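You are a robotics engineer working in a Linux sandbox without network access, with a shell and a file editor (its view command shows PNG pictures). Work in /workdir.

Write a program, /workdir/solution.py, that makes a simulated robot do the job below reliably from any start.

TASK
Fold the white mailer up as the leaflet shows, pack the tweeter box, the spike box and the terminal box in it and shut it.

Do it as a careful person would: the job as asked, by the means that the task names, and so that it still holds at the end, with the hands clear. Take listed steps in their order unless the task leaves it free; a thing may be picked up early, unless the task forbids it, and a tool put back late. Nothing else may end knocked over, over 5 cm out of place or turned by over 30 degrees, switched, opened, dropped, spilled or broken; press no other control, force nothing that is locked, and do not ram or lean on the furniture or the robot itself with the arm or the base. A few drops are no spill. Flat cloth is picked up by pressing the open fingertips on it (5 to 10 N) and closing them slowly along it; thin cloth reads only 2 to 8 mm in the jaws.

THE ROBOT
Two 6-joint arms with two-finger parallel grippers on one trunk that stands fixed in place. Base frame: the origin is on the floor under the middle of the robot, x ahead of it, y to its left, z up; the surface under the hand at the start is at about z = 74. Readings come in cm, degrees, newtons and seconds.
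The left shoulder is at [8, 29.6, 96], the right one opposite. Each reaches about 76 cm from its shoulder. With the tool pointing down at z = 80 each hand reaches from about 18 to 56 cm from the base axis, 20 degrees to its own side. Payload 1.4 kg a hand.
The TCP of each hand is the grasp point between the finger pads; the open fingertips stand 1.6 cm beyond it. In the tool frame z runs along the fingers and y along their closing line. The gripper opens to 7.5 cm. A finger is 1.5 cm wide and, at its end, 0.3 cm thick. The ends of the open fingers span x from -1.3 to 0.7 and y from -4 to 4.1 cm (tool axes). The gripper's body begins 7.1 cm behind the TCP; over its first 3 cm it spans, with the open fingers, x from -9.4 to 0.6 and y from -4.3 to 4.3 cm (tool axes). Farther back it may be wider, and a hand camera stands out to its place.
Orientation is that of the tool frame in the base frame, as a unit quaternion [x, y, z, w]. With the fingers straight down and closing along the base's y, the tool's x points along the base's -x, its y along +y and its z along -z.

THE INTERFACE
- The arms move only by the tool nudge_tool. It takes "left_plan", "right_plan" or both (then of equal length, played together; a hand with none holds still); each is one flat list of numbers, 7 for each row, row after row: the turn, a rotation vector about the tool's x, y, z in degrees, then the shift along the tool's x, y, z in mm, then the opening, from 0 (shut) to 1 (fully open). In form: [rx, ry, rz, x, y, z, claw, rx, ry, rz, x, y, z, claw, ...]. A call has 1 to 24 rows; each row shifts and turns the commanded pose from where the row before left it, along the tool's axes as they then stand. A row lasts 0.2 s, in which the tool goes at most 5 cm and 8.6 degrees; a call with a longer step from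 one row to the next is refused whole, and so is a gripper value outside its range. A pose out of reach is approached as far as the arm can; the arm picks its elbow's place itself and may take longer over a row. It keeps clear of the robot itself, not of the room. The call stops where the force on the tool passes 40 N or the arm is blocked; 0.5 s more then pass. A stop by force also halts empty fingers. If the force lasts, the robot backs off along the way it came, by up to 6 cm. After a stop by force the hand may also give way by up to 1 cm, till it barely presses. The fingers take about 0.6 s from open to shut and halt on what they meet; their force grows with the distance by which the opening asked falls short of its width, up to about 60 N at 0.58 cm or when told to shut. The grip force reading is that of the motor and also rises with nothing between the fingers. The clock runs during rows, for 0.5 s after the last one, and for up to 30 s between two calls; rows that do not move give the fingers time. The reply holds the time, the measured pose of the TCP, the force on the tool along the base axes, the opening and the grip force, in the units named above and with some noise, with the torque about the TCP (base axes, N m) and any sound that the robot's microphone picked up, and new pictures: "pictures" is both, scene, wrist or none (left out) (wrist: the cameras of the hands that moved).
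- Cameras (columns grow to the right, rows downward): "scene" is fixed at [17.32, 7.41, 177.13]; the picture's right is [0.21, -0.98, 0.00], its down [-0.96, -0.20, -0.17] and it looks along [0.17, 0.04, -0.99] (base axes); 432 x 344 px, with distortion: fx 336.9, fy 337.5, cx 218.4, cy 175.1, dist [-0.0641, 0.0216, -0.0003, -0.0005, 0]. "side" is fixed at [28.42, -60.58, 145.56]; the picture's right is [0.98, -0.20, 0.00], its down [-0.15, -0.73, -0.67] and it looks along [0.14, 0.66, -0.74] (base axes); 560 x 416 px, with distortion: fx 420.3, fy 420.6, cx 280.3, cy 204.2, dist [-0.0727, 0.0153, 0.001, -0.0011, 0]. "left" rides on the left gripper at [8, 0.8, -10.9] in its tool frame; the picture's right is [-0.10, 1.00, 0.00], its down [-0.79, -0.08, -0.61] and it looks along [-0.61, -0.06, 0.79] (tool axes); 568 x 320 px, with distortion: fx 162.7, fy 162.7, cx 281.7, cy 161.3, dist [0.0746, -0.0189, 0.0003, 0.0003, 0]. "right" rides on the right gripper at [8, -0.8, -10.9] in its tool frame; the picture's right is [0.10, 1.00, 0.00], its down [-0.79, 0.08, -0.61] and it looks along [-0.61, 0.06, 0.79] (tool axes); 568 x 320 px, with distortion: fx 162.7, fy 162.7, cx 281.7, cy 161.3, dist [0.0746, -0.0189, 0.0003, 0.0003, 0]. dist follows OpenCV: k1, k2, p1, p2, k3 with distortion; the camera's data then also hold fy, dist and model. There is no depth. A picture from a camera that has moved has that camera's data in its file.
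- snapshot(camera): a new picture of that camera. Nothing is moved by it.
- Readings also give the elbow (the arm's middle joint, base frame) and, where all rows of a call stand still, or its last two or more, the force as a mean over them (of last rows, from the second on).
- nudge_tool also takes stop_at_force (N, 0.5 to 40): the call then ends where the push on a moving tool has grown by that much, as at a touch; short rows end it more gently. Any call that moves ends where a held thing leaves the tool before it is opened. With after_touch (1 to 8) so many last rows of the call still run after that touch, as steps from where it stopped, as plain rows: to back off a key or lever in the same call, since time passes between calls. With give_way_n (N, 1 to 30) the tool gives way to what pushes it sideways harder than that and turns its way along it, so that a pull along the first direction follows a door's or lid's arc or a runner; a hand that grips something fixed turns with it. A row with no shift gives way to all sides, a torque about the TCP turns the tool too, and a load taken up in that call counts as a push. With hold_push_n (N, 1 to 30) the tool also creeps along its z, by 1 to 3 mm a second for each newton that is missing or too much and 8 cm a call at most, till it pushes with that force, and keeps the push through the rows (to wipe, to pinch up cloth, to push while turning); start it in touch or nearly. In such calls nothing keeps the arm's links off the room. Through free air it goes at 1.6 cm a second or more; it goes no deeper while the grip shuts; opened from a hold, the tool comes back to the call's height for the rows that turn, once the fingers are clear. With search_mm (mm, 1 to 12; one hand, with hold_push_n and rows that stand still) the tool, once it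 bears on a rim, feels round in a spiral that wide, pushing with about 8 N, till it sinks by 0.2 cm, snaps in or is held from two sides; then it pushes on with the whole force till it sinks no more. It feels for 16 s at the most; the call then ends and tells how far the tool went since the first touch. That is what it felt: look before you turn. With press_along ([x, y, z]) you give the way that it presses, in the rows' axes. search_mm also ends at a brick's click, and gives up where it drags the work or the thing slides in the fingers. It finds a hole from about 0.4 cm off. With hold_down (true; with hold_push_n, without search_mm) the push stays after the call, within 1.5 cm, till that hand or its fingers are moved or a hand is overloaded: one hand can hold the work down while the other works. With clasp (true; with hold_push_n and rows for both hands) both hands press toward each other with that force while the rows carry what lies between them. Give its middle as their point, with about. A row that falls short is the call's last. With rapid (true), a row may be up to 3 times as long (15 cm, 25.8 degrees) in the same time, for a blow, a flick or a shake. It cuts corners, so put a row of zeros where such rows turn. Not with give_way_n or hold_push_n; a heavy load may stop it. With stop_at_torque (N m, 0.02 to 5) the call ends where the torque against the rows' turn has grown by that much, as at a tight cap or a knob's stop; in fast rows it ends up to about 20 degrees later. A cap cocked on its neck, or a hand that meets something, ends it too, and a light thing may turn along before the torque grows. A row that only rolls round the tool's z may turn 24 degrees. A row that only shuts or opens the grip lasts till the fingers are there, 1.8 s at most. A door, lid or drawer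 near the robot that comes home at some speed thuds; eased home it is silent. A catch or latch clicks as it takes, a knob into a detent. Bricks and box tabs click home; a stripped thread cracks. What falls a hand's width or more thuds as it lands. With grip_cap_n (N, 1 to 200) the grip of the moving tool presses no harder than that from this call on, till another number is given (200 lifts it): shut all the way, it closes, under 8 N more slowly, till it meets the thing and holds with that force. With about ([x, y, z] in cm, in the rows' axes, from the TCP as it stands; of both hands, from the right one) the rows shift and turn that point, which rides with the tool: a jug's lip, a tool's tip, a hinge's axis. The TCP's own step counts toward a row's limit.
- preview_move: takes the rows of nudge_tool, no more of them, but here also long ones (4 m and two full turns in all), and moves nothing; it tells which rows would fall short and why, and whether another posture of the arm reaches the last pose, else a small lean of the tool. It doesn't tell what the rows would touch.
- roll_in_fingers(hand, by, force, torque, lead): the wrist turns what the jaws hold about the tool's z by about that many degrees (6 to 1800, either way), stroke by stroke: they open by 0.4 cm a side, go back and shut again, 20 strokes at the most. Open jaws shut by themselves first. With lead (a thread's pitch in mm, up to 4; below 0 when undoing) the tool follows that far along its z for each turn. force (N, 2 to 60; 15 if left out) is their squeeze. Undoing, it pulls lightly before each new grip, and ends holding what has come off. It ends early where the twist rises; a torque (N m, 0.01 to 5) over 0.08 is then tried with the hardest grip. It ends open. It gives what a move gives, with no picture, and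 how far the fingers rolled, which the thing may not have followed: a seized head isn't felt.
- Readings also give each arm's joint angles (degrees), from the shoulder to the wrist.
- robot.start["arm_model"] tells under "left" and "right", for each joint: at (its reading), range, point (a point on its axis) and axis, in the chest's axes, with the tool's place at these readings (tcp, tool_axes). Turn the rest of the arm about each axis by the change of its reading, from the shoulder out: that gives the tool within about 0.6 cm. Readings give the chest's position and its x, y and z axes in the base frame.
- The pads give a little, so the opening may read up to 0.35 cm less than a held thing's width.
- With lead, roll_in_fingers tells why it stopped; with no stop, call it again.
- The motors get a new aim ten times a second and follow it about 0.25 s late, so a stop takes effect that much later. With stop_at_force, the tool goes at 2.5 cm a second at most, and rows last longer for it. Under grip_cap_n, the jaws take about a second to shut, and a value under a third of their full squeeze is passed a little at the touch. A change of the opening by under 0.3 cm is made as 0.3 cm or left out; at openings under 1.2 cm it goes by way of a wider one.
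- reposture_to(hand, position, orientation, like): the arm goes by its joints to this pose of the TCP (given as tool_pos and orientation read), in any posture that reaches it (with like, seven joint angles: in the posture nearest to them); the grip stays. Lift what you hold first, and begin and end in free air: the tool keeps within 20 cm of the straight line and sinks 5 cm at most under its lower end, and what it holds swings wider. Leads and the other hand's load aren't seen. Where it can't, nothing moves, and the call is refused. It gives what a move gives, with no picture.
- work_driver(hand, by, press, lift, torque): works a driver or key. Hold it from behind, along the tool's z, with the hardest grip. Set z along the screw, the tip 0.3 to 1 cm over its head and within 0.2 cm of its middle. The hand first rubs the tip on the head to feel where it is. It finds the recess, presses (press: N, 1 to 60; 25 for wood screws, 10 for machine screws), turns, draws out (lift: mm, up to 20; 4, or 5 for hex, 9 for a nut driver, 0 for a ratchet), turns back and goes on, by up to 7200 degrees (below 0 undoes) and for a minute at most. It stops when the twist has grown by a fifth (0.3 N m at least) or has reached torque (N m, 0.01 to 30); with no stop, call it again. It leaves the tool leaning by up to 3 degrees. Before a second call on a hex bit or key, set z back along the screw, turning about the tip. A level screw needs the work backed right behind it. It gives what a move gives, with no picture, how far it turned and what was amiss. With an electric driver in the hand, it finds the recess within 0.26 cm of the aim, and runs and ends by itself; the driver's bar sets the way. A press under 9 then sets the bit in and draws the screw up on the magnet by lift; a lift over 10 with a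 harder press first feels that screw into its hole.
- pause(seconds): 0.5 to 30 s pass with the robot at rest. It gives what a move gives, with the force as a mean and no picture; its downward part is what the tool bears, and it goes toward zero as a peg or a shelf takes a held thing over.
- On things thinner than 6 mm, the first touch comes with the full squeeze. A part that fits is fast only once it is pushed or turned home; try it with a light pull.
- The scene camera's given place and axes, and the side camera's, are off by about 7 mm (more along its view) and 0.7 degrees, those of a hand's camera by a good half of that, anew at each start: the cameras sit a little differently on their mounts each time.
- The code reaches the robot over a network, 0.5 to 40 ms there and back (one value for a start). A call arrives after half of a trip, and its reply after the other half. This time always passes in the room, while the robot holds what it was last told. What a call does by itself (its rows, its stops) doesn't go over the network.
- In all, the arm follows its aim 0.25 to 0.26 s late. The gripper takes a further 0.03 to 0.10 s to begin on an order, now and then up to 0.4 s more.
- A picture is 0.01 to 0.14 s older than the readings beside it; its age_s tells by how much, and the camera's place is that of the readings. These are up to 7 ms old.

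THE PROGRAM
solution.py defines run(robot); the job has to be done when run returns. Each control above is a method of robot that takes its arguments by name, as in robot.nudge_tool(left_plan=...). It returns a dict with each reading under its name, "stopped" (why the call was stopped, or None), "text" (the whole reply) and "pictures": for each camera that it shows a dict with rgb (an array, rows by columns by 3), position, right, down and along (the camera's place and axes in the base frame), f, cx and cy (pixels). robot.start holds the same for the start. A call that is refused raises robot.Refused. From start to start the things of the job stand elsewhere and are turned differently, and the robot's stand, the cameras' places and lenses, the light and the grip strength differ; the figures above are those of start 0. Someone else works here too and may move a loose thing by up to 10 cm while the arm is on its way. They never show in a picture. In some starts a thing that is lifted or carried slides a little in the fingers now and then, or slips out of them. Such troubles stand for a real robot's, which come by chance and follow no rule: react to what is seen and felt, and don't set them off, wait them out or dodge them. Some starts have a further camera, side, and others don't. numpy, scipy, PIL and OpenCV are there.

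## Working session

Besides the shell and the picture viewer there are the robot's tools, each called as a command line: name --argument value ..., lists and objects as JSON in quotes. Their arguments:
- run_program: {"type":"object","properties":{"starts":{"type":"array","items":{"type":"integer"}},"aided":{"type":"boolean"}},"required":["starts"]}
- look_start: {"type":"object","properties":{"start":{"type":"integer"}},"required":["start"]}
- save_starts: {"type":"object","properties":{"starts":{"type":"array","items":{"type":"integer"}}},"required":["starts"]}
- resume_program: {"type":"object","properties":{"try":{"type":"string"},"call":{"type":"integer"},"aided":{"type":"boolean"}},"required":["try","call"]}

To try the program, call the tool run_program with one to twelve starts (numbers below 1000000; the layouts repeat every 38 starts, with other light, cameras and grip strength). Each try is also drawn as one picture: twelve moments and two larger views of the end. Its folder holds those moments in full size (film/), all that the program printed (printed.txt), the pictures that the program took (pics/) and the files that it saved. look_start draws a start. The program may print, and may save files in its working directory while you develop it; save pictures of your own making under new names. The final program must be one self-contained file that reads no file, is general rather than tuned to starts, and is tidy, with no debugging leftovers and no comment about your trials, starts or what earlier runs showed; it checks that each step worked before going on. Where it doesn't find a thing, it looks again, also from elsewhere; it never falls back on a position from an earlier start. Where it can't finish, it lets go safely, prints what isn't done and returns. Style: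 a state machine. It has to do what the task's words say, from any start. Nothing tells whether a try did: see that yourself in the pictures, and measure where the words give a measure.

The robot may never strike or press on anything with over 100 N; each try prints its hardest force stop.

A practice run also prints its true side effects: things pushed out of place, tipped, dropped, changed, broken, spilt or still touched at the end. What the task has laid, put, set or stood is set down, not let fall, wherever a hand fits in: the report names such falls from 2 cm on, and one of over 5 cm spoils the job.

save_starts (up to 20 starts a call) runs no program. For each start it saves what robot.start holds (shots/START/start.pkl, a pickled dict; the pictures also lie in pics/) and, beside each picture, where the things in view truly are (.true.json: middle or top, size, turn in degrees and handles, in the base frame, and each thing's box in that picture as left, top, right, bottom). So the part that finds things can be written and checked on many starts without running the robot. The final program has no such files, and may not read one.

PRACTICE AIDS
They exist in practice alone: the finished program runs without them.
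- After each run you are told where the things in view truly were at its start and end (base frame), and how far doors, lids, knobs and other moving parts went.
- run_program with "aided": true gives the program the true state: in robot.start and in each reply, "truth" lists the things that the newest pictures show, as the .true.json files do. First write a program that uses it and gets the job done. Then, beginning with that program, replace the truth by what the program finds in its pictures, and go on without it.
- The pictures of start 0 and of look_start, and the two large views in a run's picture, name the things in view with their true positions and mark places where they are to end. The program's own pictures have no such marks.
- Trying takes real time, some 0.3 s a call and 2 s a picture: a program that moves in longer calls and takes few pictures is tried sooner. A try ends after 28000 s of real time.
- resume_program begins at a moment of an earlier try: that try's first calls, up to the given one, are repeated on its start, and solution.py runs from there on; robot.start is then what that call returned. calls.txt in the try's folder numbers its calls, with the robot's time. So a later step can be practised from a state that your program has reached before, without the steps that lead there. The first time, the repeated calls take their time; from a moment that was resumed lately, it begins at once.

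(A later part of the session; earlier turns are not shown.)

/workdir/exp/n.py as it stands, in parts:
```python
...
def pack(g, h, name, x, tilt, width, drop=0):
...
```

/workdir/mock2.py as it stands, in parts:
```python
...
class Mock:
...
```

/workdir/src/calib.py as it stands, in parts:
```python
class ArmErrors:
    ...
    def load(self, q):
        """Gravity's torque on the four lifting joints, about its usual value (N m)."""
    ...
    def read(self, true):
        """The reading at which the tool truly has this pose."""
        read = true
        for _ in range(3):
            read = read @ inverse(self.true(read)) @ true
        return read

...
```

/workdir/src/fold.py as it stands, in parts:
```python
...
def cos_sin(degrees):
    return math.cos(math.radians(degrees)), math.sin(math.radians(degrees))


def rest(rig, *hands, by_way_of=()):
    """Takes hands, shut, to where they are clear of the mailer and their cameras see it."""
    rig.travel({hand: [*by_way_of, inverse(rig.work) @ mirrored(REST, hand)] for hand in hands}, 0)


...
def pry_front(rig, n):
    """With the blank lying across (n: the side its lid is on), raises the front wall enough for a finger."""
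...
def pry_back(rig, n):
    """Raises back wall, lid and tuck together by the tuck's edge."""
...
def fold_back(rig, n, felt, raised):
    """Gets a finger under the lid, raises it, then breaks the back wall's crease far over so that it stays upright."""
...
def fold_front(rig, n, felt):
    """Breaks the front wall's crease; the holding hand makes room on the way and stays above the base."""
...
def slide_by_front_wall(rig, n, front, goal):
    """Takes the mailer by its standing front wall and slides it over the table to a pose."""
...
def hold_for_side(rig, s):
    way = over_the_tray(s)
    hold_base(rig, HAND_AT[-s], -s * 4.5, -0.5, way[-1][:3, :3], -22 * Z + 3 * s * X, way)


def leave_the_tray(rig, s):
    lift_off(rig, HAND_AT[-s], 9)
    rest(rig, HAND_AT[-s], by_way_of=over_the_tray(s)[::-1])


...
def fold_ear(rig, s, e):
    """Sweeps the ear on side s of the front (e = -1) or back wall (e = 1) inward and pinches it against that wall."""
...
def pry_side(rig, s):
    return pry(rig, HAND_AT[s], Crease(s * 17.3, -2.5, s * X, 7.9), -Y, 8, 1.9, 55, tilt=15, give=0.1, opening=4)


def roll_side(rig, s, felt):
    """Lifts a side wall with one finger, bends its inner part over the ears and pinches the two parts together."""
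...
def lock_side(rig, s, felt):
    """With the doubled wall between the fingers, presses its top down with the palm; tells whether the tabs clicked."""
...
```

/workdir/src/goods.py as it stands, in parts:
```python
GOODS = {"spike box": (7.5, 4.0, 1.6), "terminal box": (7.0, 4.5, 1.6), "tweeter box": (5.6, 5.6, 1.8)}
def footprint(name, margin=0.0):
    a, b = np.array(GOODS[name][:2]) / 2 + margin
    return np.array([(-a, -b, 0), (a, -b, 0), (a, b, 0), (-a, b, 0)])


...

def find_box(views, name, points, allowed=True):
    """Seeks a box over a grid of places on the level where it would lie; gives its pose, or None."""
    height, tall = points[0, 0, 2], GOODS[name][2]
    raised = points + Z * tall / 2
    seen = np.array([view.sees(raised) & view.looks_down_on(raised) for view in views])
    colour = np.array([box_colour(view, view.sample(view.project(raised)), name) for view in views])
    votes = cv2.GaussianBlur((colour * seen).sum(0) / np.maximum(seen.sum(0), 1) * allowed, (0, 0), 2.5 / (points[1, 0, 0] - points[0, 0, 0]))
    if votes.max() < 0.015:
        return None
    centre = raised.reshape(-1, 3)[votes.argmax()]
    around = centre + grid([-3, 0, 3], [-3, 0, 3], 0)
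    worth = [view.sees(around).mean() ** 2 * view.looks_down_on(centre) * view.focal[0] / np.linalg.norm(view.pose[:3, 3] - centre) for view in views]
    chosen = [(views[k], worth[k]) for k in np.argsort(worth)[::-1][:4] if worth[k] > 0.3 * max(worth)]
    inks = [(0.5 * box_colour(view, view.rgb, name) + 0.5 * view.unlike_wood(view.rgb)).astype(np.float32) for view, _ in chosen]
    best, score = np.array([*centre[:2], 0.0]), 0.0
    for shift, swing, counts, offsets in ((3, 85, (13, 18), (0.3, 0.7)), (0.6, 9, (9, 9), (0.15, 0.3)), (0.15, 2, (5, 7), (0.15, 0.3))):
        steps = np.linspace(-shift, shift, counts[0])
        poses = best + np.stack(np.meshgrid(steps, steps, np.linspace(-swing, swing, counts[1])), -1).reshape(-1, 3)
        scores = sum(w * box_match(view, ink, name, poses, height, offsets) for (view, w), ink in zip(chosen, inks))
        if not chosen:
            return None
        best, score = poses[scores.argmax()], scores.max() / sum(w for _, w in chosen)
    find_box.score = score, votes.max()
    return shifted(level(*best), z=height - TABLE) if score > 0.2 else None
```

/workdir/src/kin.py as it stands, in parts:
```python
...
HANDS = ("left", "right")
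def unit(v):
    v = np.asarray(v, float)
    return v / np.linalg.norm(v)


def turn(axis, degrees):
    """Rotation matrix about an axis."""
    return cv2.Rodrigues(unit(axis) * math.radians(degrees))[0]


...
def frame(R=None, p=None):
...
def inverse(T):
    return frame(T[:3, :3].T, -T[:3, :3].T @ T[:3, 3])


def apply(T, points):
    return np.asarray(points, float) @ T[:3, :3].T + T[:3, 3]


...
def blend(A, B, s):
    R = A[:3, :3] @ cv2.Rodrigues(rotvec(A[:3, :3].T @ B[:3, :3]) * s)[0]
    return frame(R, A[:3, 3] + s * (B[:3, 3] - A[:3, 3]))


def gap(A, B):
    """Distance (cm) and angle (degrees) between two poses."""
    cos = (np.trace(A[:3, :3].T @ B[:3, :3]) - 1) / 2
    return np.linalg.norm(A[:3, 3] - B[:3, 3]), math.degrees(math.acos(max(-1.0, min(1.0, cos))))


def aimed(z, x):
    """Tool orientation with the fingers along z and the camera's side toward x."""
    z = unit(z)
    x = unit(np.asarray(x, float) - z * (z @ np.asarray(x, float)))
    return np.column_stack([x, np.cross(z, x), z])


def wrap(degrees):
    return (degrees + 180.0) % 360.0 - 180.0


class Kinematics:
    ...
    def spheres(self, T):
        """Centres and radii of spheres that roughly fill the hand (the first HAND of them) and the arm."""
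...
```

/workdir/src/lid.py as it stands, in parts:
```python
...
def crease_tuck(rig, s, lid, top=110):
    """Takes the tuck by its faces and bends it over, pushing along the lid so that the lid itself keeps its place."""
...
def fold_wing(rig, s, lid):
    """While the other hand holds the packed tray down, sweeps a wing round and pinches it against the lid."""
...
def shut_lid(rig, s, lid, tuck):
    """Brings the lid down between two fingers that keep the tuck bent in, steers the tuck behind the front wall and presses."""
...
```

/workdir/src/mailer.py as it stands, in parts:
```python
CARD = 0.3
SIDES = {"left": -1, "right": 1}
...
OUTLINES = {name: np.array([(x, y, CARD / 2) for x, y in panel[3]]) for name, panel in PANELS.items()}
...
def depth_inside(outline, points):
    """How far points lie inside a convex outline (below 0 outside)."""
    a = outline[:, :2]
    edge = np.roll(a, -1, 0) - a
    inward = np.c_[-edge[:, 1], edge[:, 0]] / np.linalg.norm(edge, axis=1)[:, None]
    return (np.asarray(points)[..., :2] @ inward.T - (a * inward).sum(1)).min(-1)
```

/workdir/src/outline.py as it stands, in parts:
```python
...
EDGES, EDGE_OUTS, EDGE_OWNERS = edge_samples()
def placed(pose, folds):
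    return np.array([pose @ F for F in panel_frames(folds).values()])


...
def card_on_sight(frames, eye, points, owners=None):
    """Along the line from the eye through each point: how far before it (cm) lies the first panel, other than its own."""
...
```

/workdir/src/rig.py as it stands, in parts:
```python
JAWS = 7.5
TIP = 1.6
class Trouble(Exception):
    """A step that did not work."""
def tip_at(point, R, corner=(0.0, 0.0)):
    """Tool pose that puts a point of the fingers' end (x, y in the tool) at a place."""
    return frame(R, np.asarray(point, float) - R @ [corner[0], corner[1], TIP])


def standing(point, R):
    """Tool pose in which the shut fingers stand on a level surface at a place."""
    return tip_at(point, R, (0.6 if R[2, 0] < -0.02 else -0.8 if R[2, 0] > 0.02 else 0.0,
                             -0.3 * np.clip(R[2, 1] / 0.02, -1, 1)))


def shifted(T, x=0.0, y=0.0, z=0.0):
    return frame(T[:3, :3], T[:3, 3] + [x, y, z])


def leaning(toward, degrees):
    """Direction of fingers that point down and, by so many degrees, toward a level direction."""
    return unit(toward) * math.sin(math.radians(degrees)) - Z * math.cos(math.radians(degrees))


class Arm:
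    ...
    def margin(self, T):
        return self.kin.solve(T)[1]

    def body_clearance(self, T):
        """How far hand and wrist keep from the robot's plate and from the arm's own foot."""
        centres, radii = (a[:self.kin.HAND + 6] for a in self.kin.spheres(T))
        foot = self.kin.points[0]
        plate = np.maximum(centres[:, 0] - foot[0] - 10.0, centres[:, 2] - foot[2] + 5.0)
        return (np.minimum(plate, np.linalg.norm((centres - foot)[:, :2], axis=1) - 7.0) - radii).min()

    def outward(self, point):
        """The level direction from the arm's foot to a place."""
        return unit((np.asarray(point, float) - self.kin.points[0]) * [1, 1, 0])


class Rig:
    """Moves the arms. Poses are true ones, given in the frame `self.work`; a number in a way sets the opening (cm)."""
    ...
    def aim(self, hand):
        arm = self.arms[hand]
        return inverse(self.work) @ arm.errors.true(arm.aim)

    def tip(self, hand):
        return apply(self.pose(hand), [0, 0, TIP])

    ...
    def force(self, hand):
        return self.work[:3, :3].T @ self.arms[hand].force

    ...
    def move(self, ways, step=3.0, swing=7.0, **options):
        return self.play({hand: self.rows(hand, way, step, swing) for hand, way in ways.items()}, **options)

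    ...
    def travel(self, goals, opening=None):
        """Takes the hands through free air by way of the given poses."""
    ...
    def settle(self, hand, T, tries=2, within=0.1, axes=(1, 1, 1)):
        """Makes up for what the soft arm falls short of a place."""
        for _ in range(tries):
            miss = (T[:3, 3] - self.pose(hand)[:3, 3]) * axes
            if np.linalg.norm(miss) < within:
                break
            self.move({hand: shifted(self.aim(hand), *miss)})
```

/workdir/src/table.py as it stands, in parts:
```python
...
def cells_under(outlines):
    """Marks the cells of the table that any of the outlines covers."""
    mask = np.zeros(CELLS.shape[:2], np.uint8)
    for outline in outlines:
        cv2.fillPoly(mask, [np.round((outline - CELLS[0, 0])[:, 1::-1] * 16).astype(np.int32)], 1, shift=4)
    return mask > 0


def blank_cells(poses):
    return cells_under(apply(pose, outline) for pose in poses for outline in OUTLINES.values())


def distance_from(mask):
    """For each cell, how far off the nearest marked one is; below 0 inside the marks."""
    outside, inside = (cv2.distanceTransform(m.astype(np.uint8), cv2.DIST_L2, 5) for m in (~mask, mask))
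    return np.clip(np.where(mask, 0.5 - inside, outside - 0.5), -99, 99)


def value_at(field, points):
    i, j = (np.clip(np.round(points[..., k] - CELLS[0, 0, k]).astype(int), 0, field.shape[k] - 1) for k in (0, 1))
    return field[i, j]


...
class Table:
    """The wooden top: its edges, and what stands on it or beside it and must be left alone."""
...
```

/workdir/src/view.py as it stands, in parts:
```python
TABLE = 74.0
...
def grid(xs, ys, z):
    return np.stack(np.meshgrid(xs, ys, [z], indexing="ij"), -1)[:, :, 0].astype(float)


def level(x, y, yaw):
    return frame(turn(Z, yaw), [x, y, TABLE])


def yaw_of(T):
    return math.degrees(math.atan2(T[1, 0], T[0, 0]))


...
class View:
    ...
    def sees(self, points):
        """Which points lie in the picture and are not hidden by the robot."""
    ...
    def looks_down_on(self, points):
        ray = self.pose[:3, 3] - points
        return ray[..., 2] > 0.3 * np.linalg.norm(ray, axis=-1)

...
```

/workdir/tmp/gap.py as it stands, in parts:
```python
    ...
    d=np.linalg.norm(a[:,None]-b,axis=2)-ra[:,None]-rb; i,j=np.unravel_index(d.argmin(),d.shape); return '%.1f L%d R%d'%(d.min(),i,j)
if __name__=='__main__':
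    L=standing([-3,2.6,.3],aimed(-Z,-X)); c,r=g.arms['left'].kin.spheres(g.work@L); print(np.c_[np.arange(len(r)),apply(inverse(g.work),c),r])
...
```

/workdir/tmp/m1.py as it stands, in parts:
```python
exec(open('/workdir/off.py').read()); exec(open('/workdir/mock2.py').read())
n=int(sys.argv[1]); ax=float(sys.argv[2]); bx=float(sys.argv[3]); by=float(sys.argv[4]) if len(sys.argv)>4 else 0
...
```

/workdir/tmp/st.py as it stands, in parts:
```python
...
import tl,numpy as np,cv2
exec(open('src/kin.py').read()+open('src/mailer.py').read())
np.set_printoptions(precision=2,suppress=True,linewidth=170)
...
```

View /workdir/tmp/a.png

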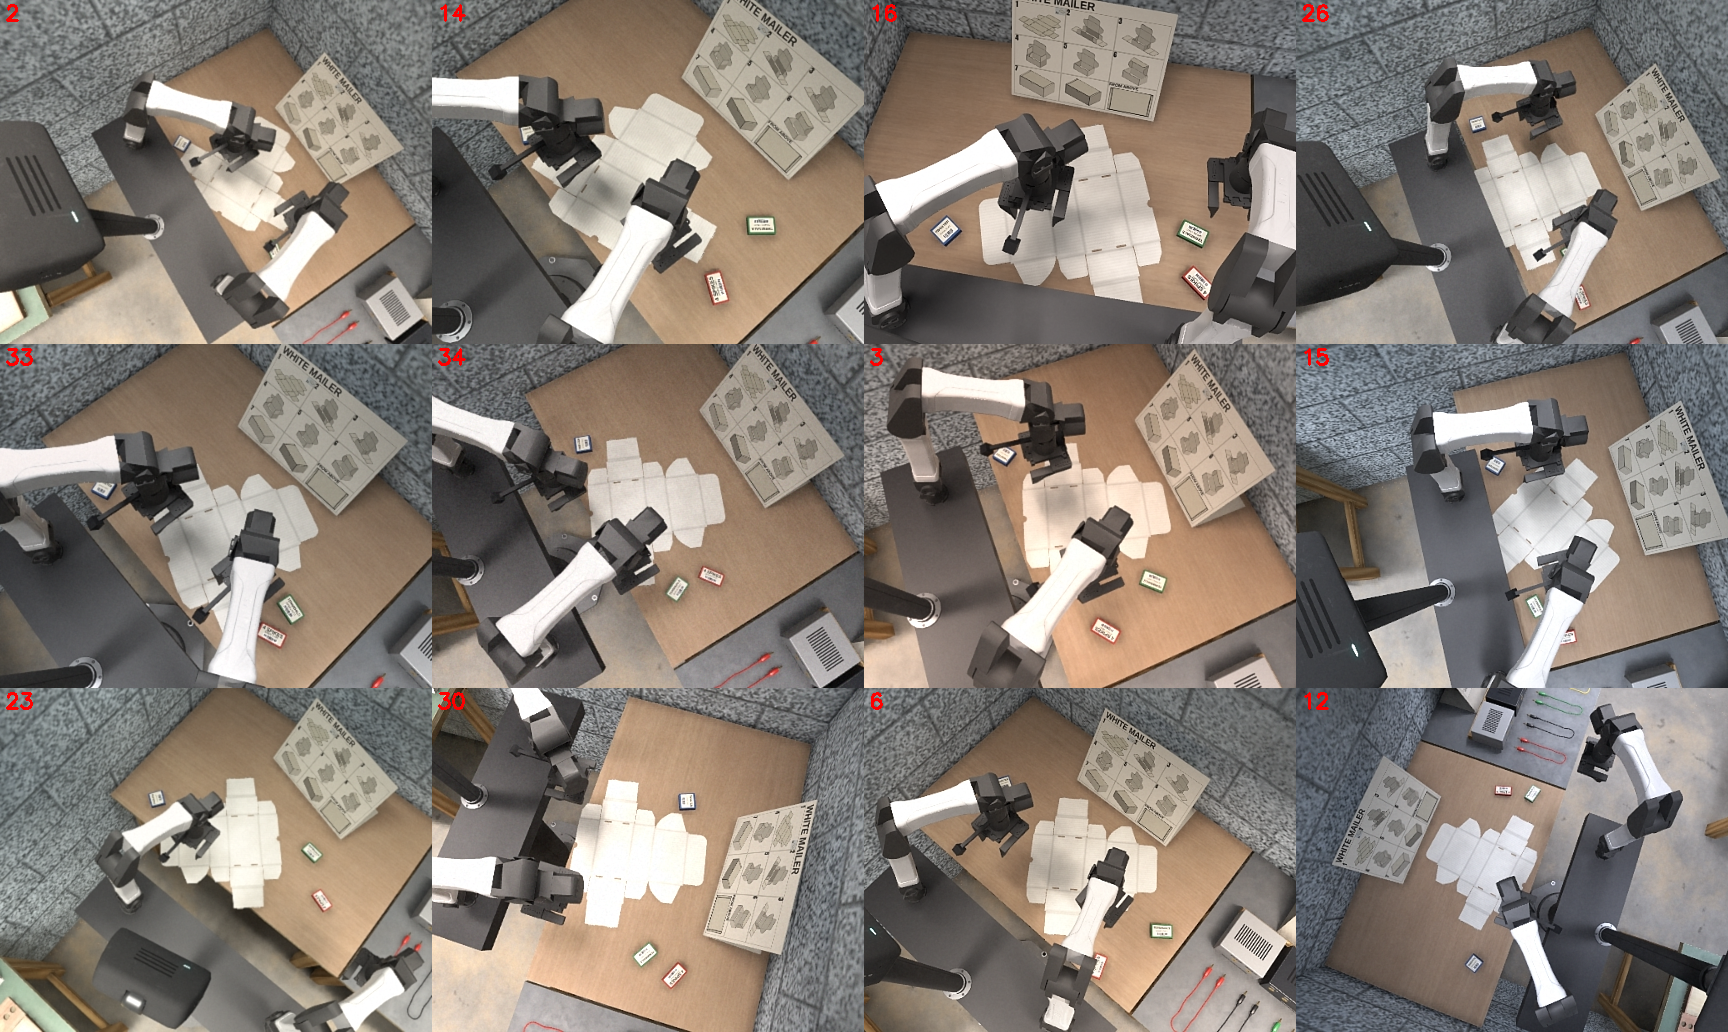

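```bash
cd /workdir; python3 - <<'E'
import re
s=open('src/goods.py').read()
s=s.replace('''    inks = [(0.5''','''    if not chosen:
        return None
    inks = [(0.5''').replace('''        if not chosen:
            return None
        best, score = poses''','''        best, score = poses''').replace("    find_box.score = score, votes.max()\n","")
s=s.replace('''def find_box(views, name, points, allowed=True):
    """Seeks a box over a grid of places on the level where it would lie; gives its pose, or None."""
    height, tall = points[0, 0, 2], GOODS[name][2]
    raised = points + Z * tall / 2
    seen = np.array([view.sees(raised) & view.looks_down_on(raised) for view in views])
''','''def in_sight(view, frames, points):
    """Which points a view shows from above, past the robot and the mailer."""
    seen = view.sees(points) & view.looks_down_on(points)
    seen[seen] = card_on_sight(frames, view.pose[:3, 3], points[seen]) < 0
    return seen


def find_box(views, frames, name, points, allowed=True):
    """Seeks a box over a grid of places on the level where it would lie; gives its pose, or None."""
    height, tall = points[0, 0, 2], GOODS[name][2]
    raised = points + Z * tall / 2
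    seen = np.array([in_sight(view, frames, raised) for view in views])
''').replace("worth = [view.sees(around).mean() ** 2 * view.looks_down_on(centre) * view.focal[0]","worth = [in_sight(view, frames, around).mean() ** 2 * view.focal[0]")
open('src/goods.py','w').write(s)
E
cat > src/plan.py <<'E'


def rectangle(half, y0, y1):
    return np.array([(-half, y0, 0), (half, y0, 0), (half, y1, 0), (-half, y1, 0)], float)


def between(poses, count=9):
    return [blend(A, B, s) for A, B in zip(poses, poses[1:]) for s in np.linspace(0, 1, count)]


class Plan:
    """Where the mailer lies for each stage: across the robot for its long walls, then facing it for all the rest."""
    STAGES = ("turning", "walls", "sliding", "sides", "packing")

    def __init__(self, table, blank):
        self.table = table
        self.n = -1 if abs(wrap(yaw_of(blank) + 10)) < 90 else 1
        self.across = level(np.clip(table.front + 12, 36, 42), 3 * self.n, 90 + 90 * self.n)
        self.facing = level(np.clip(table.front + 10, 40, 43), 0, -90)

    def drags(self, pose):
        """The poses by way of which the flat blank is turned across, clear of what stands round it."""
        if gap(pose, self.across)[1] < 53:
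            return [pose, self.across]

        def way(shares):
            shift = (self.across - pose)[:2, 3] * (np.array(shares) - 0.5)
            return [pose, shifted(blend(pose, self.across, 0.5), *shift), self.across]

        def worth(shares):
            room = [value_at(self.table.room, apply(T, EDGES)).min() for T in between(way(shares))]
            return np.minimum(room, 3).mean() - 0.1 * np.abs(np.array(shares) - 0.5).sum()

        return way(max(((a, b) for a in np.linspace(0, 1, 5) for b in np.linspace(0, 1, 5)), key=worth))

    def needs(self, stage, pose):
        """The cells of the table that card and hands pass low over: in this stage, and from this stage on."""
        k = self.STAGES.index(stage)
        across, facing = pose if k in (1, 2) else self.across, pose if k > 2 else self.facing
        cells = [blank_cells(between(self.drags(pose))) if k == 0 else None,
                 blank_cells([across]) | cells_under([apply(across, rectangle(6, -22.5, 38.5))]),
                 cells_under(apply(T, r) for T in between([across, facing], 13) for r in (rectangle(25.3, -6, 6), rectangle(15.4, -8, 8))),
                 cells_under(apply(facing, r) for r in (rectangle(26.5, -14.5, 14.5), rectangle(37.5, -3.5, 6.7))),
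                 cells_under([apply(facing, rectangle(17, -14, 20))])]
        return cells[k], np.any(cells[k:], 0)


def drag_spots(rig, poses, edge):
    """Two places on the flat blank, far apart and over the table, that the hands can follow through the poses."""
    spots = grid(np.arange(-24, 25.0), np.arange(-12, 31.0), CARD).reshape(-1, 3)
    depth = np.array([depth_inside(outline, spots) for outline in OUTLINES.values()])
    size = np.array([np.linalg.norm(o - o.mean(0), axis=1).mean() for o in OUTLINES.values()])[depth.argmax(0)]
    spots, size = spots[depth.max(0) > 1.6], size[depth.max(0) > 1.6]
    places = np.array([apply(T, spots) for T in between(poses, 5)])
    reach = [np.linalg.norm((places - arm.kin.points[0])[..., :2], axis=2) for arm in rig.arms.values()]
    left, right = (np.min([52 - r.max(0), r.min(0) - 24, 2 * (places[..., 0].min(0) - max(edge + 1.5, 26))], 0) for r in reach)
    apart = (places[:, :, None, 1] - places[:, None, :, 1]).min(0)
    score = np.minimum(np.minimum(left[:, None], right), np.minimum(apart - 14, 2))
    score -= 5 * (size[:, None] + size) / (np.linalg.norm(spots[:, None] - spots, axis=2) + 1)
    return dict(zip(HANDS, spots[list(np.unravel_index(score.argmax(), score.shape))]))


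def wipe(rig, ways, force):
    """Sets shut fingers on the first pose of each way and takes what lies under them along, pushing with a force."""
    rig.travel({hand: shifted(way[0], z=4) for hand, way in ways.items()}, 0)
    rig.move({hand: shifted(way[0], z=-0.3) for hand, way in ways.items()}, step=1)
    push = dict(hold_push_n=force, press_along=[float(v) for v in rig.pose(next(iter(ways)))[:3, :3].T @ -Z])
    rig.move({hand: [shifted(T, z=-0.3) for T in way[:1] * 4 + way] for hand, way in ways.items()}, step=4.5, **push)
    for _ in range(2):
        misses = {hand: (apply(way[-1], [0, 0, TIP]) - rig.tip(hand)) * [1, 1, 0] for hand, way in ways.items()}
        if max(np.linalg.norm(miss) for miss in misses.values()) > 1:
            rig.move({hand: shifted(rig.aim(hand), *miss) for hand, miss in misses.items()}, step=1, **push)
    rig.move({hand: shifted(rig.pose(hand), z=7) for hand in ways}, step=2)
    rest(rig, *ways)


def drag_blank(rig, start, goal, edge):
    """Slides and turns the flat blank with a fingertip of each hand."""
    rig.work, ways = np.eye(4), {}
    spots = drag_spots(rig, [start, goal], edge)
    longest = max(np.linalg.norm(apply(goal, spot) - apply(start, spot)) for spot in spots.values())
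    for hand, spot in spots.items():
        out = unit(rig.arms[hand].outward(apply(blend(start, goal, 0.5), spot)) + SIDES[hand] * Y)
        ways[hand] = [standing(apply(T, spot), aimed(leaning(out, 15), -out)) for T in between([start, goal], min(20, int(longest / 1.2) + 2))]
    wipe(rig, ways, 4)
E
cat > src/pack.py <<'E'


SLOTS = {"spike box": (-5.85, -18, 0.0), "terminal box": (5.5, 18, 0.0), "tweeter box": (-0.2, 0, 0.5)}
GRIP_HEIGHT = 1.0
PACKING_LEANS = (24, 19, 29, 15, 33)
OPEN_FINGERS = np.array([(x, s * y, z) for s in (-1, 1) for x, y, z in ((0.7, 4.2, TIP), (-0.9, 4.2, TIP), (-2, 4.9, 0.4), (0.7, 4.9, 0.4))])


def grips(name, leans, skews=(0,)):
    """Tool poses, in a box's own axes, that take it across its width: the likeliest first."""
    turns = (0, 90, 180, 270) if GOODS[name][0] == GOODS[name][1] else (0, 180)
    return [tip_at([0, 0, GOODS[name][2] - GRIP_HEIGHT], turn(Z, a + skew) @ aimed(leaning(X, lean), -X))
            for skew in skews for lean in leans for a in turns]


def rim_of(name, pose):
    corners = footprint(name)
    return apply(pose, np.linspace(corners, np.roll(corners, -1, 0), 5).reshape(-1, 3))


class Bench:
    """What is on the table at one moment, and which moves it leaves free. All poses are in the base frame."""

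    def __init__(self, rig, table, frames, boxes):
        self.rig, self.table, self.frames, self.boxes = rig, table, frames, boxes

    def card_gap(self, centres, radii):
        gaps = [np.hypot(np.maximum(0, -depth_inside(outline, p)), p[:, 2] - CARD / 2) - radii
                for outline, p in zip(OUTLINES.values(), (apply(inverse(F), centres) for F in self.frames))]
        return np.min(gaps)

    def reaches(self, hand, T, margin=2.0):
        """Whether the arm reaches a pose clear of the robot, the table, what stands on it and the mailer."""
        arm = self.rig.arms[hand]
        if arm.margin(arm.errors.read(T)) < margin or arm.body_clearance(T) < 0.6:
            return False
        centres, radii = (a[2:arm.kin.HAND + 6] for a in arm.kin.spheres(T))
        room = np.minimum(value_at(self.table.room, centres) - 1, centres[:, 2] - TABLE) - radii
        return room.min() > 0.4 and self.card_gap(centres, radii) > 0.7

    def can_take(self, hand, name, T):
        """Whether the open hand can come down to a pose without touching another thing."""
        fingers = apply(T, OPEN_FINGERS)
        if any(depth_inside(apply(pose, footprint(other)), fingers).max() > -0.5 for other, pose in self.boxes.items() if other != name):
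            return False
        if not (self.reaches(hand, T) and self.reaches(hand, shifted(T, z=5), 0.0)):
            return False
        return min(self.card_gap(fingers + Z * z, 0.0) for z in (0.6, 3, 6)) > 0.7

    def hands_for(self, pose):
        return HANDS if pose[1, 3] > 0 else HANDS[::-1]

    def packing_grip(self, name, pose):
        """A hand and its pose that hold the box as it must be held in the mailer, or None."""
        hand = self.hands_for(pose)[0]
        return next(((hand, pose @ G) for G in grips(name, PACKING_LEANS) if self.can_take(hand, name, pose @ G)), None)

    def spots(self, name, hand, busy):
        """Places where a box could lie, lengthwise to the arm and outside the busy cells: the best first."""
        out = (CELLS - self.rig.arms[hand].kin.points[0])[..., :2]
        reach, free = np.linalg.norm(out, axis=2), distance_from(busy)
        others = [np.linalg.norm(CELLS - pose[:3, 3], axis=2) - 6 for other, pose in self.boxes.items() if other != name]
        slack = np.min([free - 0.5, self.table.inside + 0.5, self.table.room - 4, reach - 21, 60 - reach, *others], 0)
        worth = np.minimum(slack, 7) - 0.04 * np.linalg.norm(CELLS - self.boxes[name][:3, 3], axis=2) - 0.03 * np.abs(reach - 40)
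        cells = np.argwhere(slack > 3.2)
        poses = (level(*CELLS[i, j, :2], math.degrees(math.atan2(*out[i, j, ::-1]))) for i, j in sorted(cells, key=lambda c: -worth[tuple(c)])[:400:3])
        return [pose for pose in poses if value_at(free, rim_of(name, pose)).min() > 1.2]

    def parking(self, name, busy):
        """A hand, and its poses to take a box and to set it down outside the busy cells, or None."""
        pose = self.boxes[name]
        for hand in self.hands_for(pose):
            takes = [G for G in grips(name, (24, 12, 34, 0, -15, 40, -30), (0, 12, -12, 24, -24)) if self.can_take(hand, name, pose @ G)]
            for spot in self.spots(name, hand, busy)[:40] if takes else ():
                for G in takes[:6]:
                    for half in (0, 180, 90, 270)[:len(grips(name, [0]))]:
                        put = spot @ frame(turn(Z, half)) @ G
                        if self.can_take(hand, name, put) and self.packing_grip(name, spot):
                            return hand, pose @ G, put
        return None

    def drawing(self, name, busy):
        """A hand and a way along which its fingertip can draw a box out of the busy cells and into reach, or None."""
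        start = self.boxes[name][:3, 3]
        card = distance_from(cells_under(apply(F, outline) for F, outline in zip(self.frames, OUTLINES.values()) if apply(F, outline)[:, 2].min() < TABLE + 2))
        hand = self.hands_for(self.boxes[name])[0]
        out = self.rig.arms[hand].outward(start)
        for spot in sorted(self.spots(name, hand, busy), key=lambda spot: np.linalg.norm(spot[:3, 3] - start)):
            line = np.linspace(start, spot[:3, 3], 16)
            gaps = np.min([value_at(card, line) - 4.5] + [np.linalg.norm(line - pose[:3, 3], axis=1) - 8.5 for other, pose in self.boxes.items() if other != name], 0)
            if gaps.min() < min(0, gaps[0]) - 0.5:
                continue
            for lean in (15, 30, -15, 45, -30, 60):
                for roll in (0, 80, -80):
                    R = aimed(leaning(out, lean), turn(Z, roll) @ -out)
                    way = [standing(point + Z * GOODS[name][2], R) for point in line]
                    if all(self.reaches(hand, T) for T in way[::5] + [shifted(way[0], z=4)]):
                        return hand, way
        return None


def hover(rig, hand, T):
    rig.travel({hand: [shifted(T, z=10), shifted(T, z=5)]}, JAWS)


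def take(rig, hand, name, T):
    """Comes down on a box, grips it and lifts it; gives how far above the planned pose it was gripped."""
    rig.move({hand: [shifted(T, z=4), shifted(T, z=0.6)]}, step=1.5)
    rig.settle(hand, T, 2, 0.15)
    rig.move({hand: [0] * 2}, grip_cap_n=25)
    high = rig.pose(hand)[2, 3] - T[2, 3]
    held = -0.7 < rig.arms[hand].opening - GOODS[name][1] < 1.2
    rig.move({hand: [0 if held else JAWS, shifted(rig.aim(hand), z=3.5)]}, step=1.5)
    check_held(rig, hand, name)
    return high


def check_held(rig, hand, name):
    if not -0.7 < rig.arms[hand].opening - GOODS[name][1] < 1.2:
        raise Trouble(f"the {name} is not in the fingers")


def set_down(rig, hand, name, T, opening):
    rig.move({hand: shifted(T, z=0.8)}, step=1.5, carrying=True)
    check_held(rig, hand, name)
    rig.settle(hand, shifted(T, z=0.15), 2, 0.15)
    rig.move({hand: [opening] * 2}, grip_cap_n=200)


def beside_the_tray(s, lean=24):
    return tip_at([s * 24, -1, 6], aimed(leaning(Y, lean), -Y))


def put_in_the_tray(rig, hand, name, lean, high):
    """Takes the held box over the side wall and sets it down in its slot, the fingers leaning away from the near wall."""
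    s, (x, tilt, drop), (_, width, tall) = SIDES[hand], SLOTS[name], GOODS[name]
    z = CARD + tall - GRIP_HEIGHT + high + drop + abs(cos_sin(tilt)[1]) * width / 2
    T = tip_at([x, 0.4, z], turn(Y, -tilt) @ aimed(leaning(Y, lean), -Y))
    rig.travel({hand: [shifted(beside_the_tray(s, lean), x=-s * 7, z=5), shifted(T, y=-0.5, z=9.5)]})
    check_held(rig, hand, name)
    rig.move({hand: shifted(T, z=3)}, step=2, carrying=True)
    rig.settle(hand, shifted(T, z=2.5), 1, 0.15)
    set_down(rig, hand, name, T, width + 0.5)
    here = rig.aim(hand)
    rig.move({hand: [shifted(here, *-2 * here[:3, 2]), shifted(here, -1.5 * np.sign(tilt), -1, 10)]}, step=2)
    rest(rig, hand, by_way_of=[shifted(beside_the_tray(s), y=-2, z=8)])
E
cat > tmp/t8.py <<'E'
exec(open('/workdir/off.py').read()); exec(open('/workdir/mock2.py').read())
L=pickle.load(open('/workdir/tmp/lay.pkl','rb'))
FIX={2:(16.5,-54.5),14:(27.5,-44.5),16:(17.5,-49.5),26:(16.5,-39.5),33:(22.5,-39.5),34:(27.5,-54.5)}
def layout(st):
    B,boxes,d=L[st]; t=Table.__new__(Table); t.front,t.right=FIX.get(st,(d['front'],d['right'])); t.left=t.right+108
    t.inside=np.minimum(CELLS[...,0]-t.front,np.minimum(CELLS[...,1]-t.right,t.left-CELLS[...,1]))
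    t.standing=(CELLS[...,0]>t.front+49.5)&(abs(CELLS[...,1]-t.right-54)<20)|(CELLS[...,1]>t.left+1)
    t.room=distance_from(t.standing|(np.hypot(CELLS[...,0],CELLS[...,1])<COLUMN)); return B,dict(boxes),t
if __name__=='__main__':
  ims=[]
  for st in range(int(sys.argv[1]),38,2):
    t0=time.time(); B,boxes,t=layout(st); g=Rig(Mock(st)); P=Plan(t,B); now,later=P.needs('turning',B); o='%d n=%d '%(st,P.n)
    D=P.drags(B); o+='room %.1f '%min(value_at(t.room,apply(T,EDGES)).min() for T in between(D))
    im=np.full(CELLS.shape[:2]+(3,),255,np.uint8); im[t.inside>0]=(150,190,220); im[later]=(200,200,200); im[now]=(170,170,170); im[blank_cells([B])]=240; im[t.room<0]=60
    for n,p in boxes.items(): im[cells_under([apply(p,footprint(n))])]=(0,0,255)
    for rnd in range(3):
      for n in GOODS:
        b=Bench(g,t,placed(B,{}),boxes); c=value_at(distance_from(later),rim_of(n,boxes[n])).min(); pg=b.packing_grip(n,boxes[n])
        if c>.5 and pg: continue
        r=b.parking(n,later)
        if r: boxes[n]=r[2]@inverse(r[1])@boxes[n]; o+='| %s park%s '%(n[:2],'' if c<=.5 else '(grip)'); continue
        r=b.drawing(n,later)
        if r: boxes[n]=shifted(boxes[n],*(r[1][-1]-r[1][0])[:3,3]); o+='| %s draw '%n[:2]; continue
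        if rnd==2: o+='| %s STUCK now=%.1f later=%.1f grip %s '%(n[:2],value_at(distance_from(now),rim_of(n,boxes[n])).min(),c,bool(pg))
    for n,p in boxes.items(): im[cells_under([apply(p,footprint(n))])]=(0,160,0)
    print(o,'%.0fs'%(time.time()-t0),flush=True); im=cv2.resize(im[::-1,::-1],None,fx=2,fy=2,interpolation=0); cv2.putText(im,str(st),(5,20),0,.6,(255,0,0),2); cv2.imwrite(f'/workdir/tmp/pl{st}.png',im)
E
python3 tmp/t8.py 0 > tmp/o1.txt & python3 tmp/t8.py 1 > tmp/o2.txt; wait; sort -n tmp/o1.txt tmp/o2.txt
```

```text
0 n=-1 room 1.5 | sp park(grip) | te park | tw park  4s
1 n=-1 room 4.5 | sp park  1s
2 n=-1 room 1.5 | sp park | te park | tw park  3s
3 n=1 room 1.5 | sp park | te park  2s
4 n=-1 room 1.5 | sp park | te park  2s
5 n=1 room 2.5 | sp park | te STUCK now=-1.5 later=-3.5 grip True  3s
6 n=1 room 0.5 | sp park | te park  1s
7 n=1 room 1.5 | sp park | te park | tw park  2s
8 n=1 room 1.5 | sp park | te park | tw park  3s
9 n=-1 room 1.5 | sp park | te park | tw park  3s
10 n=-1 room 1.5 | sp park | te park | tw park  3s
11 n=-1 room 1.5 | sp park | te park | tw park  3s
12 n=-1 room 1.5 | tw park  2s
13 n=-1 room 2.5 | sp park | tw park  1s
14 n=-1 room 3.5 | sp park | tw park  2s
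15 n=1 room 1.5 | sp park | te park | tw park(grip)  2s
16 n=-1 room 2.5 | te park | tw park  2s
17 n=-1 room 1.5 | sp park | te park | tw park  3s
18 n=-1 room 1.5 | sp park | te park | tw park  3s
19 n=-1 room 2.5 | sp park | tw park  3s
20 n=-1 room 2.5 | sp park  1s
21 n=1 room 1.5 | te park | sp STUCK now=-5.1 later=-5.3 grip False  3s
22 n=-1 room 1.5 | te park  1s
23 n=-1 room 7.5 | sp park | te STUCK now=-6.9 later=-7.1 grip False  2s
24 n=-1 room 1.5 | sp park | te park | tw park  3s
25 n=1 room 1.5 | sp park | tw park  2s
26 n=-1 room 1.5 | sp park | te park  2s
27 n=-1 room 1.5 | te park | tw park  2s
28 n=-1 room 1.5 | sp park | te park | tw park  3s
29 n=-1 room 1.5 | sp park | te park | tw park  3s
30 n=-1 room 4.5 | sp draw | tw park  2s
31 n=1 room 1.5 | sp park | te park  1s
32 n=1 room 0.5 | sp park | tw park  2s
33 n=1 room 0.5 | sp park | te park  2s
34 n=1 room 0.5 | te park | tw park  2s
35 n=-1 room 0.9 | sp park | tw park  2s
36 n=1 room 1.5 | sp park(grip) | tw park  2s
37 n=-1 room 1.5 | sp park | te park  2s
```

```bash
cd /workdir; cat > tmp/plm.py <<'E'
import sys,cv2,numpy as np
ims=[cv2.imread(f'/workdir/tmp/pl{s}.png') for s in sys.argv[1:]]
while len(ims)%4: ims.append(ims[0]*0)
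cv2.imwrite('/workdir/tmp/a.png',np.vstack([np.hstack(ims[k:k+4]) for k in range(0,len(ims),4)]))
E
python3 tmp/plm.py 5 21 23 3 4 15 6 8 0 30 33 12
```

```text
(no output)
```

View /workdir/tmp/a.png

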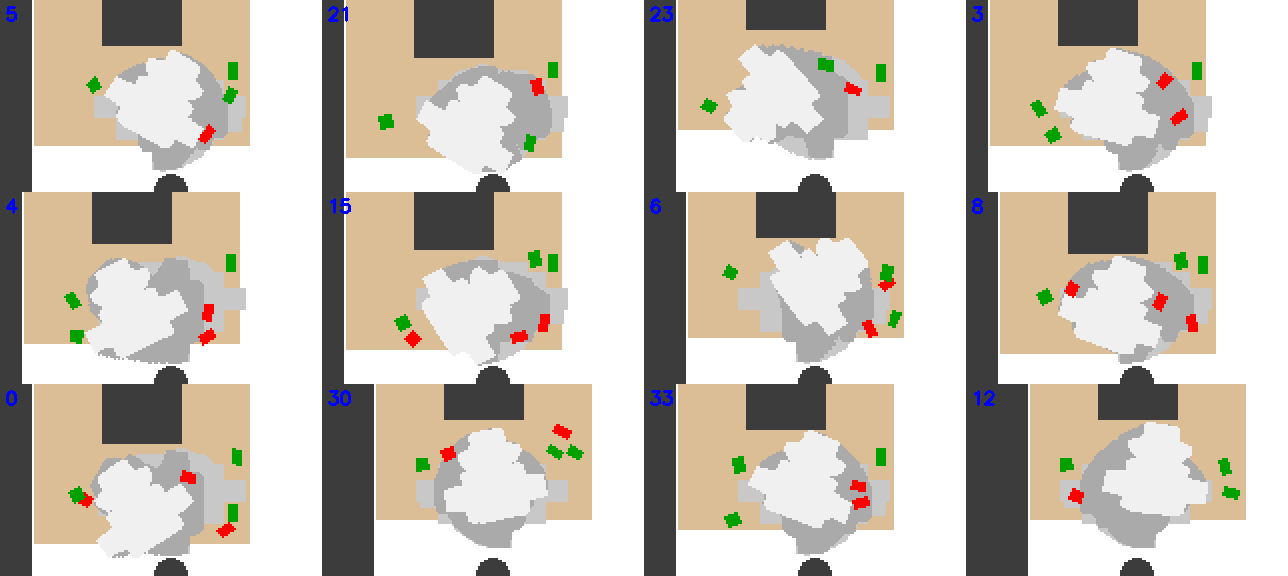

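```bash
cd /workdir; cat > tmp/m2.py <<'E'
exec(open('/workdir/off.py').read()); exec(open('/workdir/mock2.py').read())
class R2(Rig):
    def play(s,plans,**o):
        for h,p in plans.items():
            m=min(s.arms[h].margin(T) for T,_ in p); b=min(s.arms[h].body_clearance(T) for T,_ in p)
            s.w[s.tag]=np.minimum(s.w.get(s.tag,[99,99]),[m,b])
        return Rig.play(s,plans,**o)
def go(g,*steps):
    g.w={}
    for t,f in steps: g.tag=t; f()
    return ' '.join('%s %.0f/%.1f'%(t,*v) for t,v in g.w.items() if v[0]<4 or v[1]<1.5)
if sys.argv[1]=='A':
  n=-1
  for ax,ay,a in [(36,-3,0),(34.5,-3,0),(42,-3,0),(44,-3,0),(36,-6,0),(36,0,0),(36,3,0),(42,-6,0),(42,0,0),(42,3,0),(36,-3,8),(36,-3,-8),(42,-3,8),(42,-3,-8)]:
    g=R2(Mock(28)); g.work=level(ax,ay,a)
    print(ax,ay,a,go(g,('rest',lambda:rest(g,*HANDS)),('pf',lambda:pry_front(g,n)),('pb',lambda:pry_back(g,n)),('fb',lambda:fold_back(g,n,0,False)),('ff',lambda:fold_front(g,n,0)),('sw',lambda:slide_by_front_wall(g,n,88,level(max(40,ax),0,-90)))),flush=True)
else:
  for bx,by,a in [(40,0,0),(38,0,0),(43,0,0),(45,0,0),(40,3,0),(43,3,0),(40,0,6),(43,0,6)]:
    g=R2(Mock(28)); g.work=level(bx,by,a-90); S=[('rest',lambda:rest(g,*HANDS))]
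    for s in (1,-1):
        S+=[('hold',lambda s=s:hold_for_side(g,s)),('ef',lambda s=s:fold_ear(g,s,-1)),('eb',lambda s=s:fold_ear(g,s,1)),('r',lambda s=s:rest(g,HAND_AT[s])),('ps',lambda s=s:pry_side(g,s)),('rs',lambda s=s:roll_side(g,s,0)),('ls',lambda s=s:lock_side(g,s,0)),('r',lambda s=s:(rest(g,HAND_AT[s]),leave_the_tray(g,s)))]
    S+=[('tuck',lambda:crease_tuck(g,1,-19)),('w',lambda:(fold_wing(g,-1,-19),fold_wing(g,1,-15))),('shut',lambda:shut_lid(g,1,-12,57))]
    print(bx,by,a,go(g,*S),flush=True)
E
python3 tmp/m2.py A > tmp/o1.txt & python3 tmp/m2.py B > tmp/o2.txt; wait; cat tmp/o1.txt tmp/o2.txt
```

```text
36 -3 0 sw 27/0.9
34.5 -3 0 pf 29/0.5 sw 28/-0.2
42 -3 0 
44 -3 0 
36 -6 0 sw 23/0.9
36 0 0 sw 29/0.9
36 3 0 ff 22/-0.6 sw 29/0.9
42 -6 0 
42 0 0 
42 3 0 
36 -3 8 pf 29/0.6 fb 16/-0.2 ff 14/0.9 sw 25/1.2
36 -3 -8 sw 28/0.6
42 -3 8 
42 -3 -8 fb 3/7.1
40 0 0 w 3/2.9
38 0 0 ls 39/0.4 tuck 3/5.8 w 3/1.1
43 0 0 w 3/5.6 shut -2/9.8
45 0 0 tuck -3/9.8 w 3/7.4 shut -10/9.8
40 3 0 w 4/2.7 shut 1/9.8
43 3 0 w 4/5.4 shut -11/9.8
40 0 6 ls 40/1.4 w 4/2.9
43 0 6 tuck -0/9.8 w 3/5.6 shut -2/9.8
```

```bash
cd /workdir; df -h . | tail -1; python3 - <<'E'
s=open('src/plan.py').read()
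s=s.replace('''        self.across = level(np.clip(table.front + 12, 36, 42), 3 * self.n, 90 + 90 * self.n)
        self.facing = level(np.clip(table.front + 10, 40, 43), 0, -90)
''','''        self.across = max((level(x, 3 * self.n, 90 + 90 * self.n) for x in np.arange(np.clip(table.front + 10.5, 36, 42), 42.5)),
                          key=lambda pose: self.room(pose) - 0.1 * abs(pose[0, 3] - 40))
        self.facing = level(np.clip(table.front + 10, 40, 41.5), 0, -90)

    def room(self, pose):
        """How far, up to 3 cm, the flat blank keeps from what stands round it."""
        return min(value_at(self.table.room, apply(pose, EDGES)).min(), 3)
''').replace('''            room = [value_at(self.table.room, apply(T, EDGES)).min() for T in between(way(shares))]
            return np.minimum(room, 3).mean() - 0.1''','''            return np.mean([self.room(T) for T in between(way(shares))]) - 0.1''')
open('src/plan.py','w').write(s)
s=open('src/pack.py').read()
s=s.replace("value_at(free, rim_of(name, pose)).min() > 1.2]","value_at(free, rim_of(name, pose)).min() > 1.4]")
s=s.replace('''        self.rig, self.table, self.frames, self.boxes = rig, table, frames, boxes
''','''        self.rig, self.table, self.frames, self.boxes = rig, table, frames, boxes
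        outlines = [apply(F, outline) for F, outline in zip(frames, OUTLINES.values())]
        self.card = cells_under(outline for outline in outlines if outline[:, 2].min() < TABLE + 2)
''')
s=s.replace('''        card = distance_from(cells_under(apply(F, outline) for F, outline in zip(self.frames, OUTLINES.values()) if apply(F, outline)[:, 2].min() < TABLE + 2))
''','''        card = distance_from(self.card)
''')
s=s.replace('''    def parking(self, name, busy):''','''    def laid(self, name, pose):
        """A box's pose with the height of what it lies on."""
        return shifted(pose, z=TABLE + CARD * value_at(self.card, rim_of(name, pose)).any() - pose[2, 3])

    def takes(self, hand, name):
        """The grips by which a hand can lift a box at all."""
        every = grips(name, (24, 12, 34, 0, -15, 40, -30), (0, 12, -12, 24, -24))
        return list(islice((G for G in every if self.can_take(hand, name, self.boxes[name] @ G)), 6))

    def parking(self, name, busy):''')
s=s.replace('''            takes = [G for G in grips(name, (24, 12, 34, 0, -15, 40, -30), (0, 12, -12, 24, -24)) if self.can_take(hand, name, pose @ G)]
            for spot in self.spots(name, hand, busy)[:40] if takes else ():
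                for G in takes[:6]:
                    for half in (0, 180, 90, 270)[:len(grips(name, [0]))]:
                        put = spot @ frame(turn(Z, half)) @ G
                        if self.can_take(hand, name, put) and self.packing_grip(name, spot):
                            return hand, pose @ G, put
        return None
''','''            takes = self.takes(hand, name)
            for spot in self.spots(name, hand, busy)[:40] if takes else ():
                puts = ((G, self.laid(name, spot) @ frame(turn(Z, a)) @ G) for G in takes for a in like_turns(name))
                for G, put in puts if self.packing_grip(name, spot) else ():
                    if self.can_take(hand, name, put):
                        return hand, G, put
        return None
''')
s=s.replace('''    turns = (0, 90, 180, 270) if GOODS[name][0] == GOODS[name][1] else (0, 180)
''','').replace("for a in turns]","for a in like_turns(name)]")
s=s.replace('''def grips(''','''def like_turns(name):
    return (0, 90, 180, 270) if GOODS[name][0] == GOODS[name][1] else (0, 180)


def grips(''')
s=s.replace('''        """A hand and its pose that hold the box as it must be held in the mailer, or None."""
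        hand = self.hands_for(pose)[0]
        return next(((hand, pose @ G) for G in''','''        """A hand and a grip that hold the box as it must be held in the mailer, or None."""
        hand = self.hands_for(pose)[0]
        return next(((hand, G) for G in''')
s=s.replace('"""A hand, and its poses to take a box and to set it down outside the busy cells, or None."""\n        pose = self.boxes[name]\n        for hand in self.hands_for(pose):','"""A hand, its grip on a box and its pose to set that down outside the busy cells, or None."""\n        for hand in self.hands_for(self.boxes[name]):')
s=s.replace('''        return None


def hover(''','''        return None

    def clearing(self, name, now, later, must_grip):
        """The move, if any, that takes a box out of the cells that are needed, or makes it fit to be packed."""
        def clear_of(busy):
            return value_at(distance_from(busy), rim_of(name, self.boxes[name])).min() > 0

        fit = self.packing_grip(name, self.boxes[name]) is not None
        if fit and clear_of(later):
            return None
        goals = [later]
        if not clear_of(now) or must_grip and not fit:
            flat = max(F[2, 2] < 0.9 for F in self.frames) == 0
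            goals += [np.abs(CELLS[..., 1]) > 9] * flat + [now]
        if any(self.takes(hand, name) for hand in HANDS):
            return next((("park", *move) for move in (self.parking(name, busy) for busy in goals) if move), None)
        return next((("draw", *move) for move in (self.drawing(name, busy) for busy in (later, now, self.card)) if move), None)


def hover(''')
s=s.replace("flat = max(F[2, 2] < 0.9 for F in self.frames) == 0","flat = bool(self.frames[:, 2, 2].min() > 0.9)")
open('src/pack.py','w').write(s)
s=open('src/kin.py').read().replace("import re\n","import re\nfrom collections import Counter\nfrom itertools import islice\n")
open('src/kin.py','w').write(s)
s=open('tmp/t8.py').read()
a=s.index("    for rnd in range(3):"); b=s.index("    for n,p in boxes.items(): im[cells_under([apply(p,footprint(n))])]=(0,160,0)")
s=s[:a]+'''    for rnd in range(9):
        b=Bench(g,t,placed(B,{}),boxes); m=next(((n,m) for n in GOODS for m in [b.clearing(n,now,later,False)] if m),None)
        if not m: break
        n,m=m; o+='| %s %s %s '%(n[:2],m[0],m[1][0])
        boxes[n]=m[3]@inverse(m[2]) if m[0]=='park' else shifted(boxes[n],*(m[2][-1]-m[2][0])[:3,3])
    for n in GOODS:
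        c=value_at(distance_from(later),rim_of(n,boxes[n])).min()
        if c<=0 or not b.packing_grip(n,boxes[n]): o+='| %s STUCK now=%.1f later=%.1f'%(n[:2],value_at(distance_from(now),rim_of(n,boxes[n])).min(),c)
'''+s[b:]
s=s.replace("o='%d n=%d '%(st,P.n)","o='%d n=%d ax %.1f '%(st,P.n,P.across[0,3])")
open('tmp/t8.py','w').write(s)
E
python3 tmp/t8.py 0 > tmp/o1.txt & python3 tmp/t8.py 1 > tmp/o2.txt; wait; sort -n tmp/o1.txt tmp/o2.txt
```

```text
/dev/vda        252G  2.4G   79G   3% /
0 n=-1 ax 37.0 room 2.5 | sp park r | te park r  2s
1 n=-1 ax 40.0 room 5.5 | sp park r  1s
2 n=-1 ax 38.0 room 2.5 | sp park r | tw park l  1s
3 n=1 ax 40.0 room 1.5 | sp park r | te park l  1s
4 n=-1 ax 40.0 room 3.5 | sp park r | te park l  1s
5 n=1 ax 40.0 room 2.5 | sp park r | te park r | te park l  1s
6 n=1 ax 40.0 room 0.5 | sp park r | te park r  1s
7 n=1 ax 37.0 room 1.5 | sp park r | te park r | tw park l  1s
8 n=1 ax 37.0 room 1.5 | sp park r | te park r | tw park l  1s
9 n=-1 ax 37.0 room 2.5 | sp park l | te park r | tw park l  2s
10 n=-1 ax 39.0 room 3.1 | sp park r | te park r  1s
11 n=-1 ax 36.0 room 1.5 | sp park r | te park r | tw park l  1s
12 n=-1 ax 40.0 room 1.5 | tw park l  0s
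13 n=-1 ax 39.0 room 3.5 | sp park r | tw park l  1s
14 n=-1 ax 40.0 room 3.5 | sp park r | tw park l  1s
15 n=1 ax 38.0 room 2.5 | sp park r | te park r | tw park l  1s
16 n=-1 ax 39.0 room 2.5 | te park r | tw park l  1s
17 n=-1 ax 39.0 room 2.5 | sp park r | te park r | tw park l  1s
18 n=-1 ax 39.0 room 3.5 | sp park r | te park r | tw park l  1s
19 n=-1 ax 40.0 room 2.5 | sp park r | tw park l  1s
20 n=-1 ax 40.0 room 2.5 | sp park r  1s
21 n=1 ax 38.0 room 1.5 | sp park r | sp park r | te park r | te park l  3s
22 n=-1 ax 39.0 room 2.5 | te park r  1s
23 n=-1 ax 41.0 room 7.5 | sp park r | te park r | te park l  2s
24 n=-1 ax 38.0 room 2.5 | sp park r | te park r | tw park l  1s
25 n=1 ax 39.0 room 2.7  0s
26 n=-1 ax 38.0 room 2.7 | te park r  1s
27 n=-1 ax 39.0 room 3.5 | te park r | tw park l  1s
28 n=-1 ax 40.0 room 4.5 | sp park r | te park r | tw park l  1s
29 n=-1 ax 39.0 room 1.5 | sp park r | te park r  1s
30 n=-1 ax 40.0 room 4.5 | sp draw r | tw park l  1s
31 n=1 ax 39.0 room 3.5 | sp park r | te park r  1s
32 n=1 ax 39.0 room 0.5 | sp park r | tw park l  1s
33 n=1 ax 40.0 room 0.5 | sp park r | te park l  1s
34 n=1 ax 40.0 room 0.5 | te park r | tw park l  1s
35 n=-1 ax 37.0 room 1.5 | sp park r | tw park l  1s
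36 n=1 ax 39.0 room 3.5 | sp park r | tw park l  1s
37 n=-1 ax 40.0 room 4.5 | sp park r | te park r  1s
```

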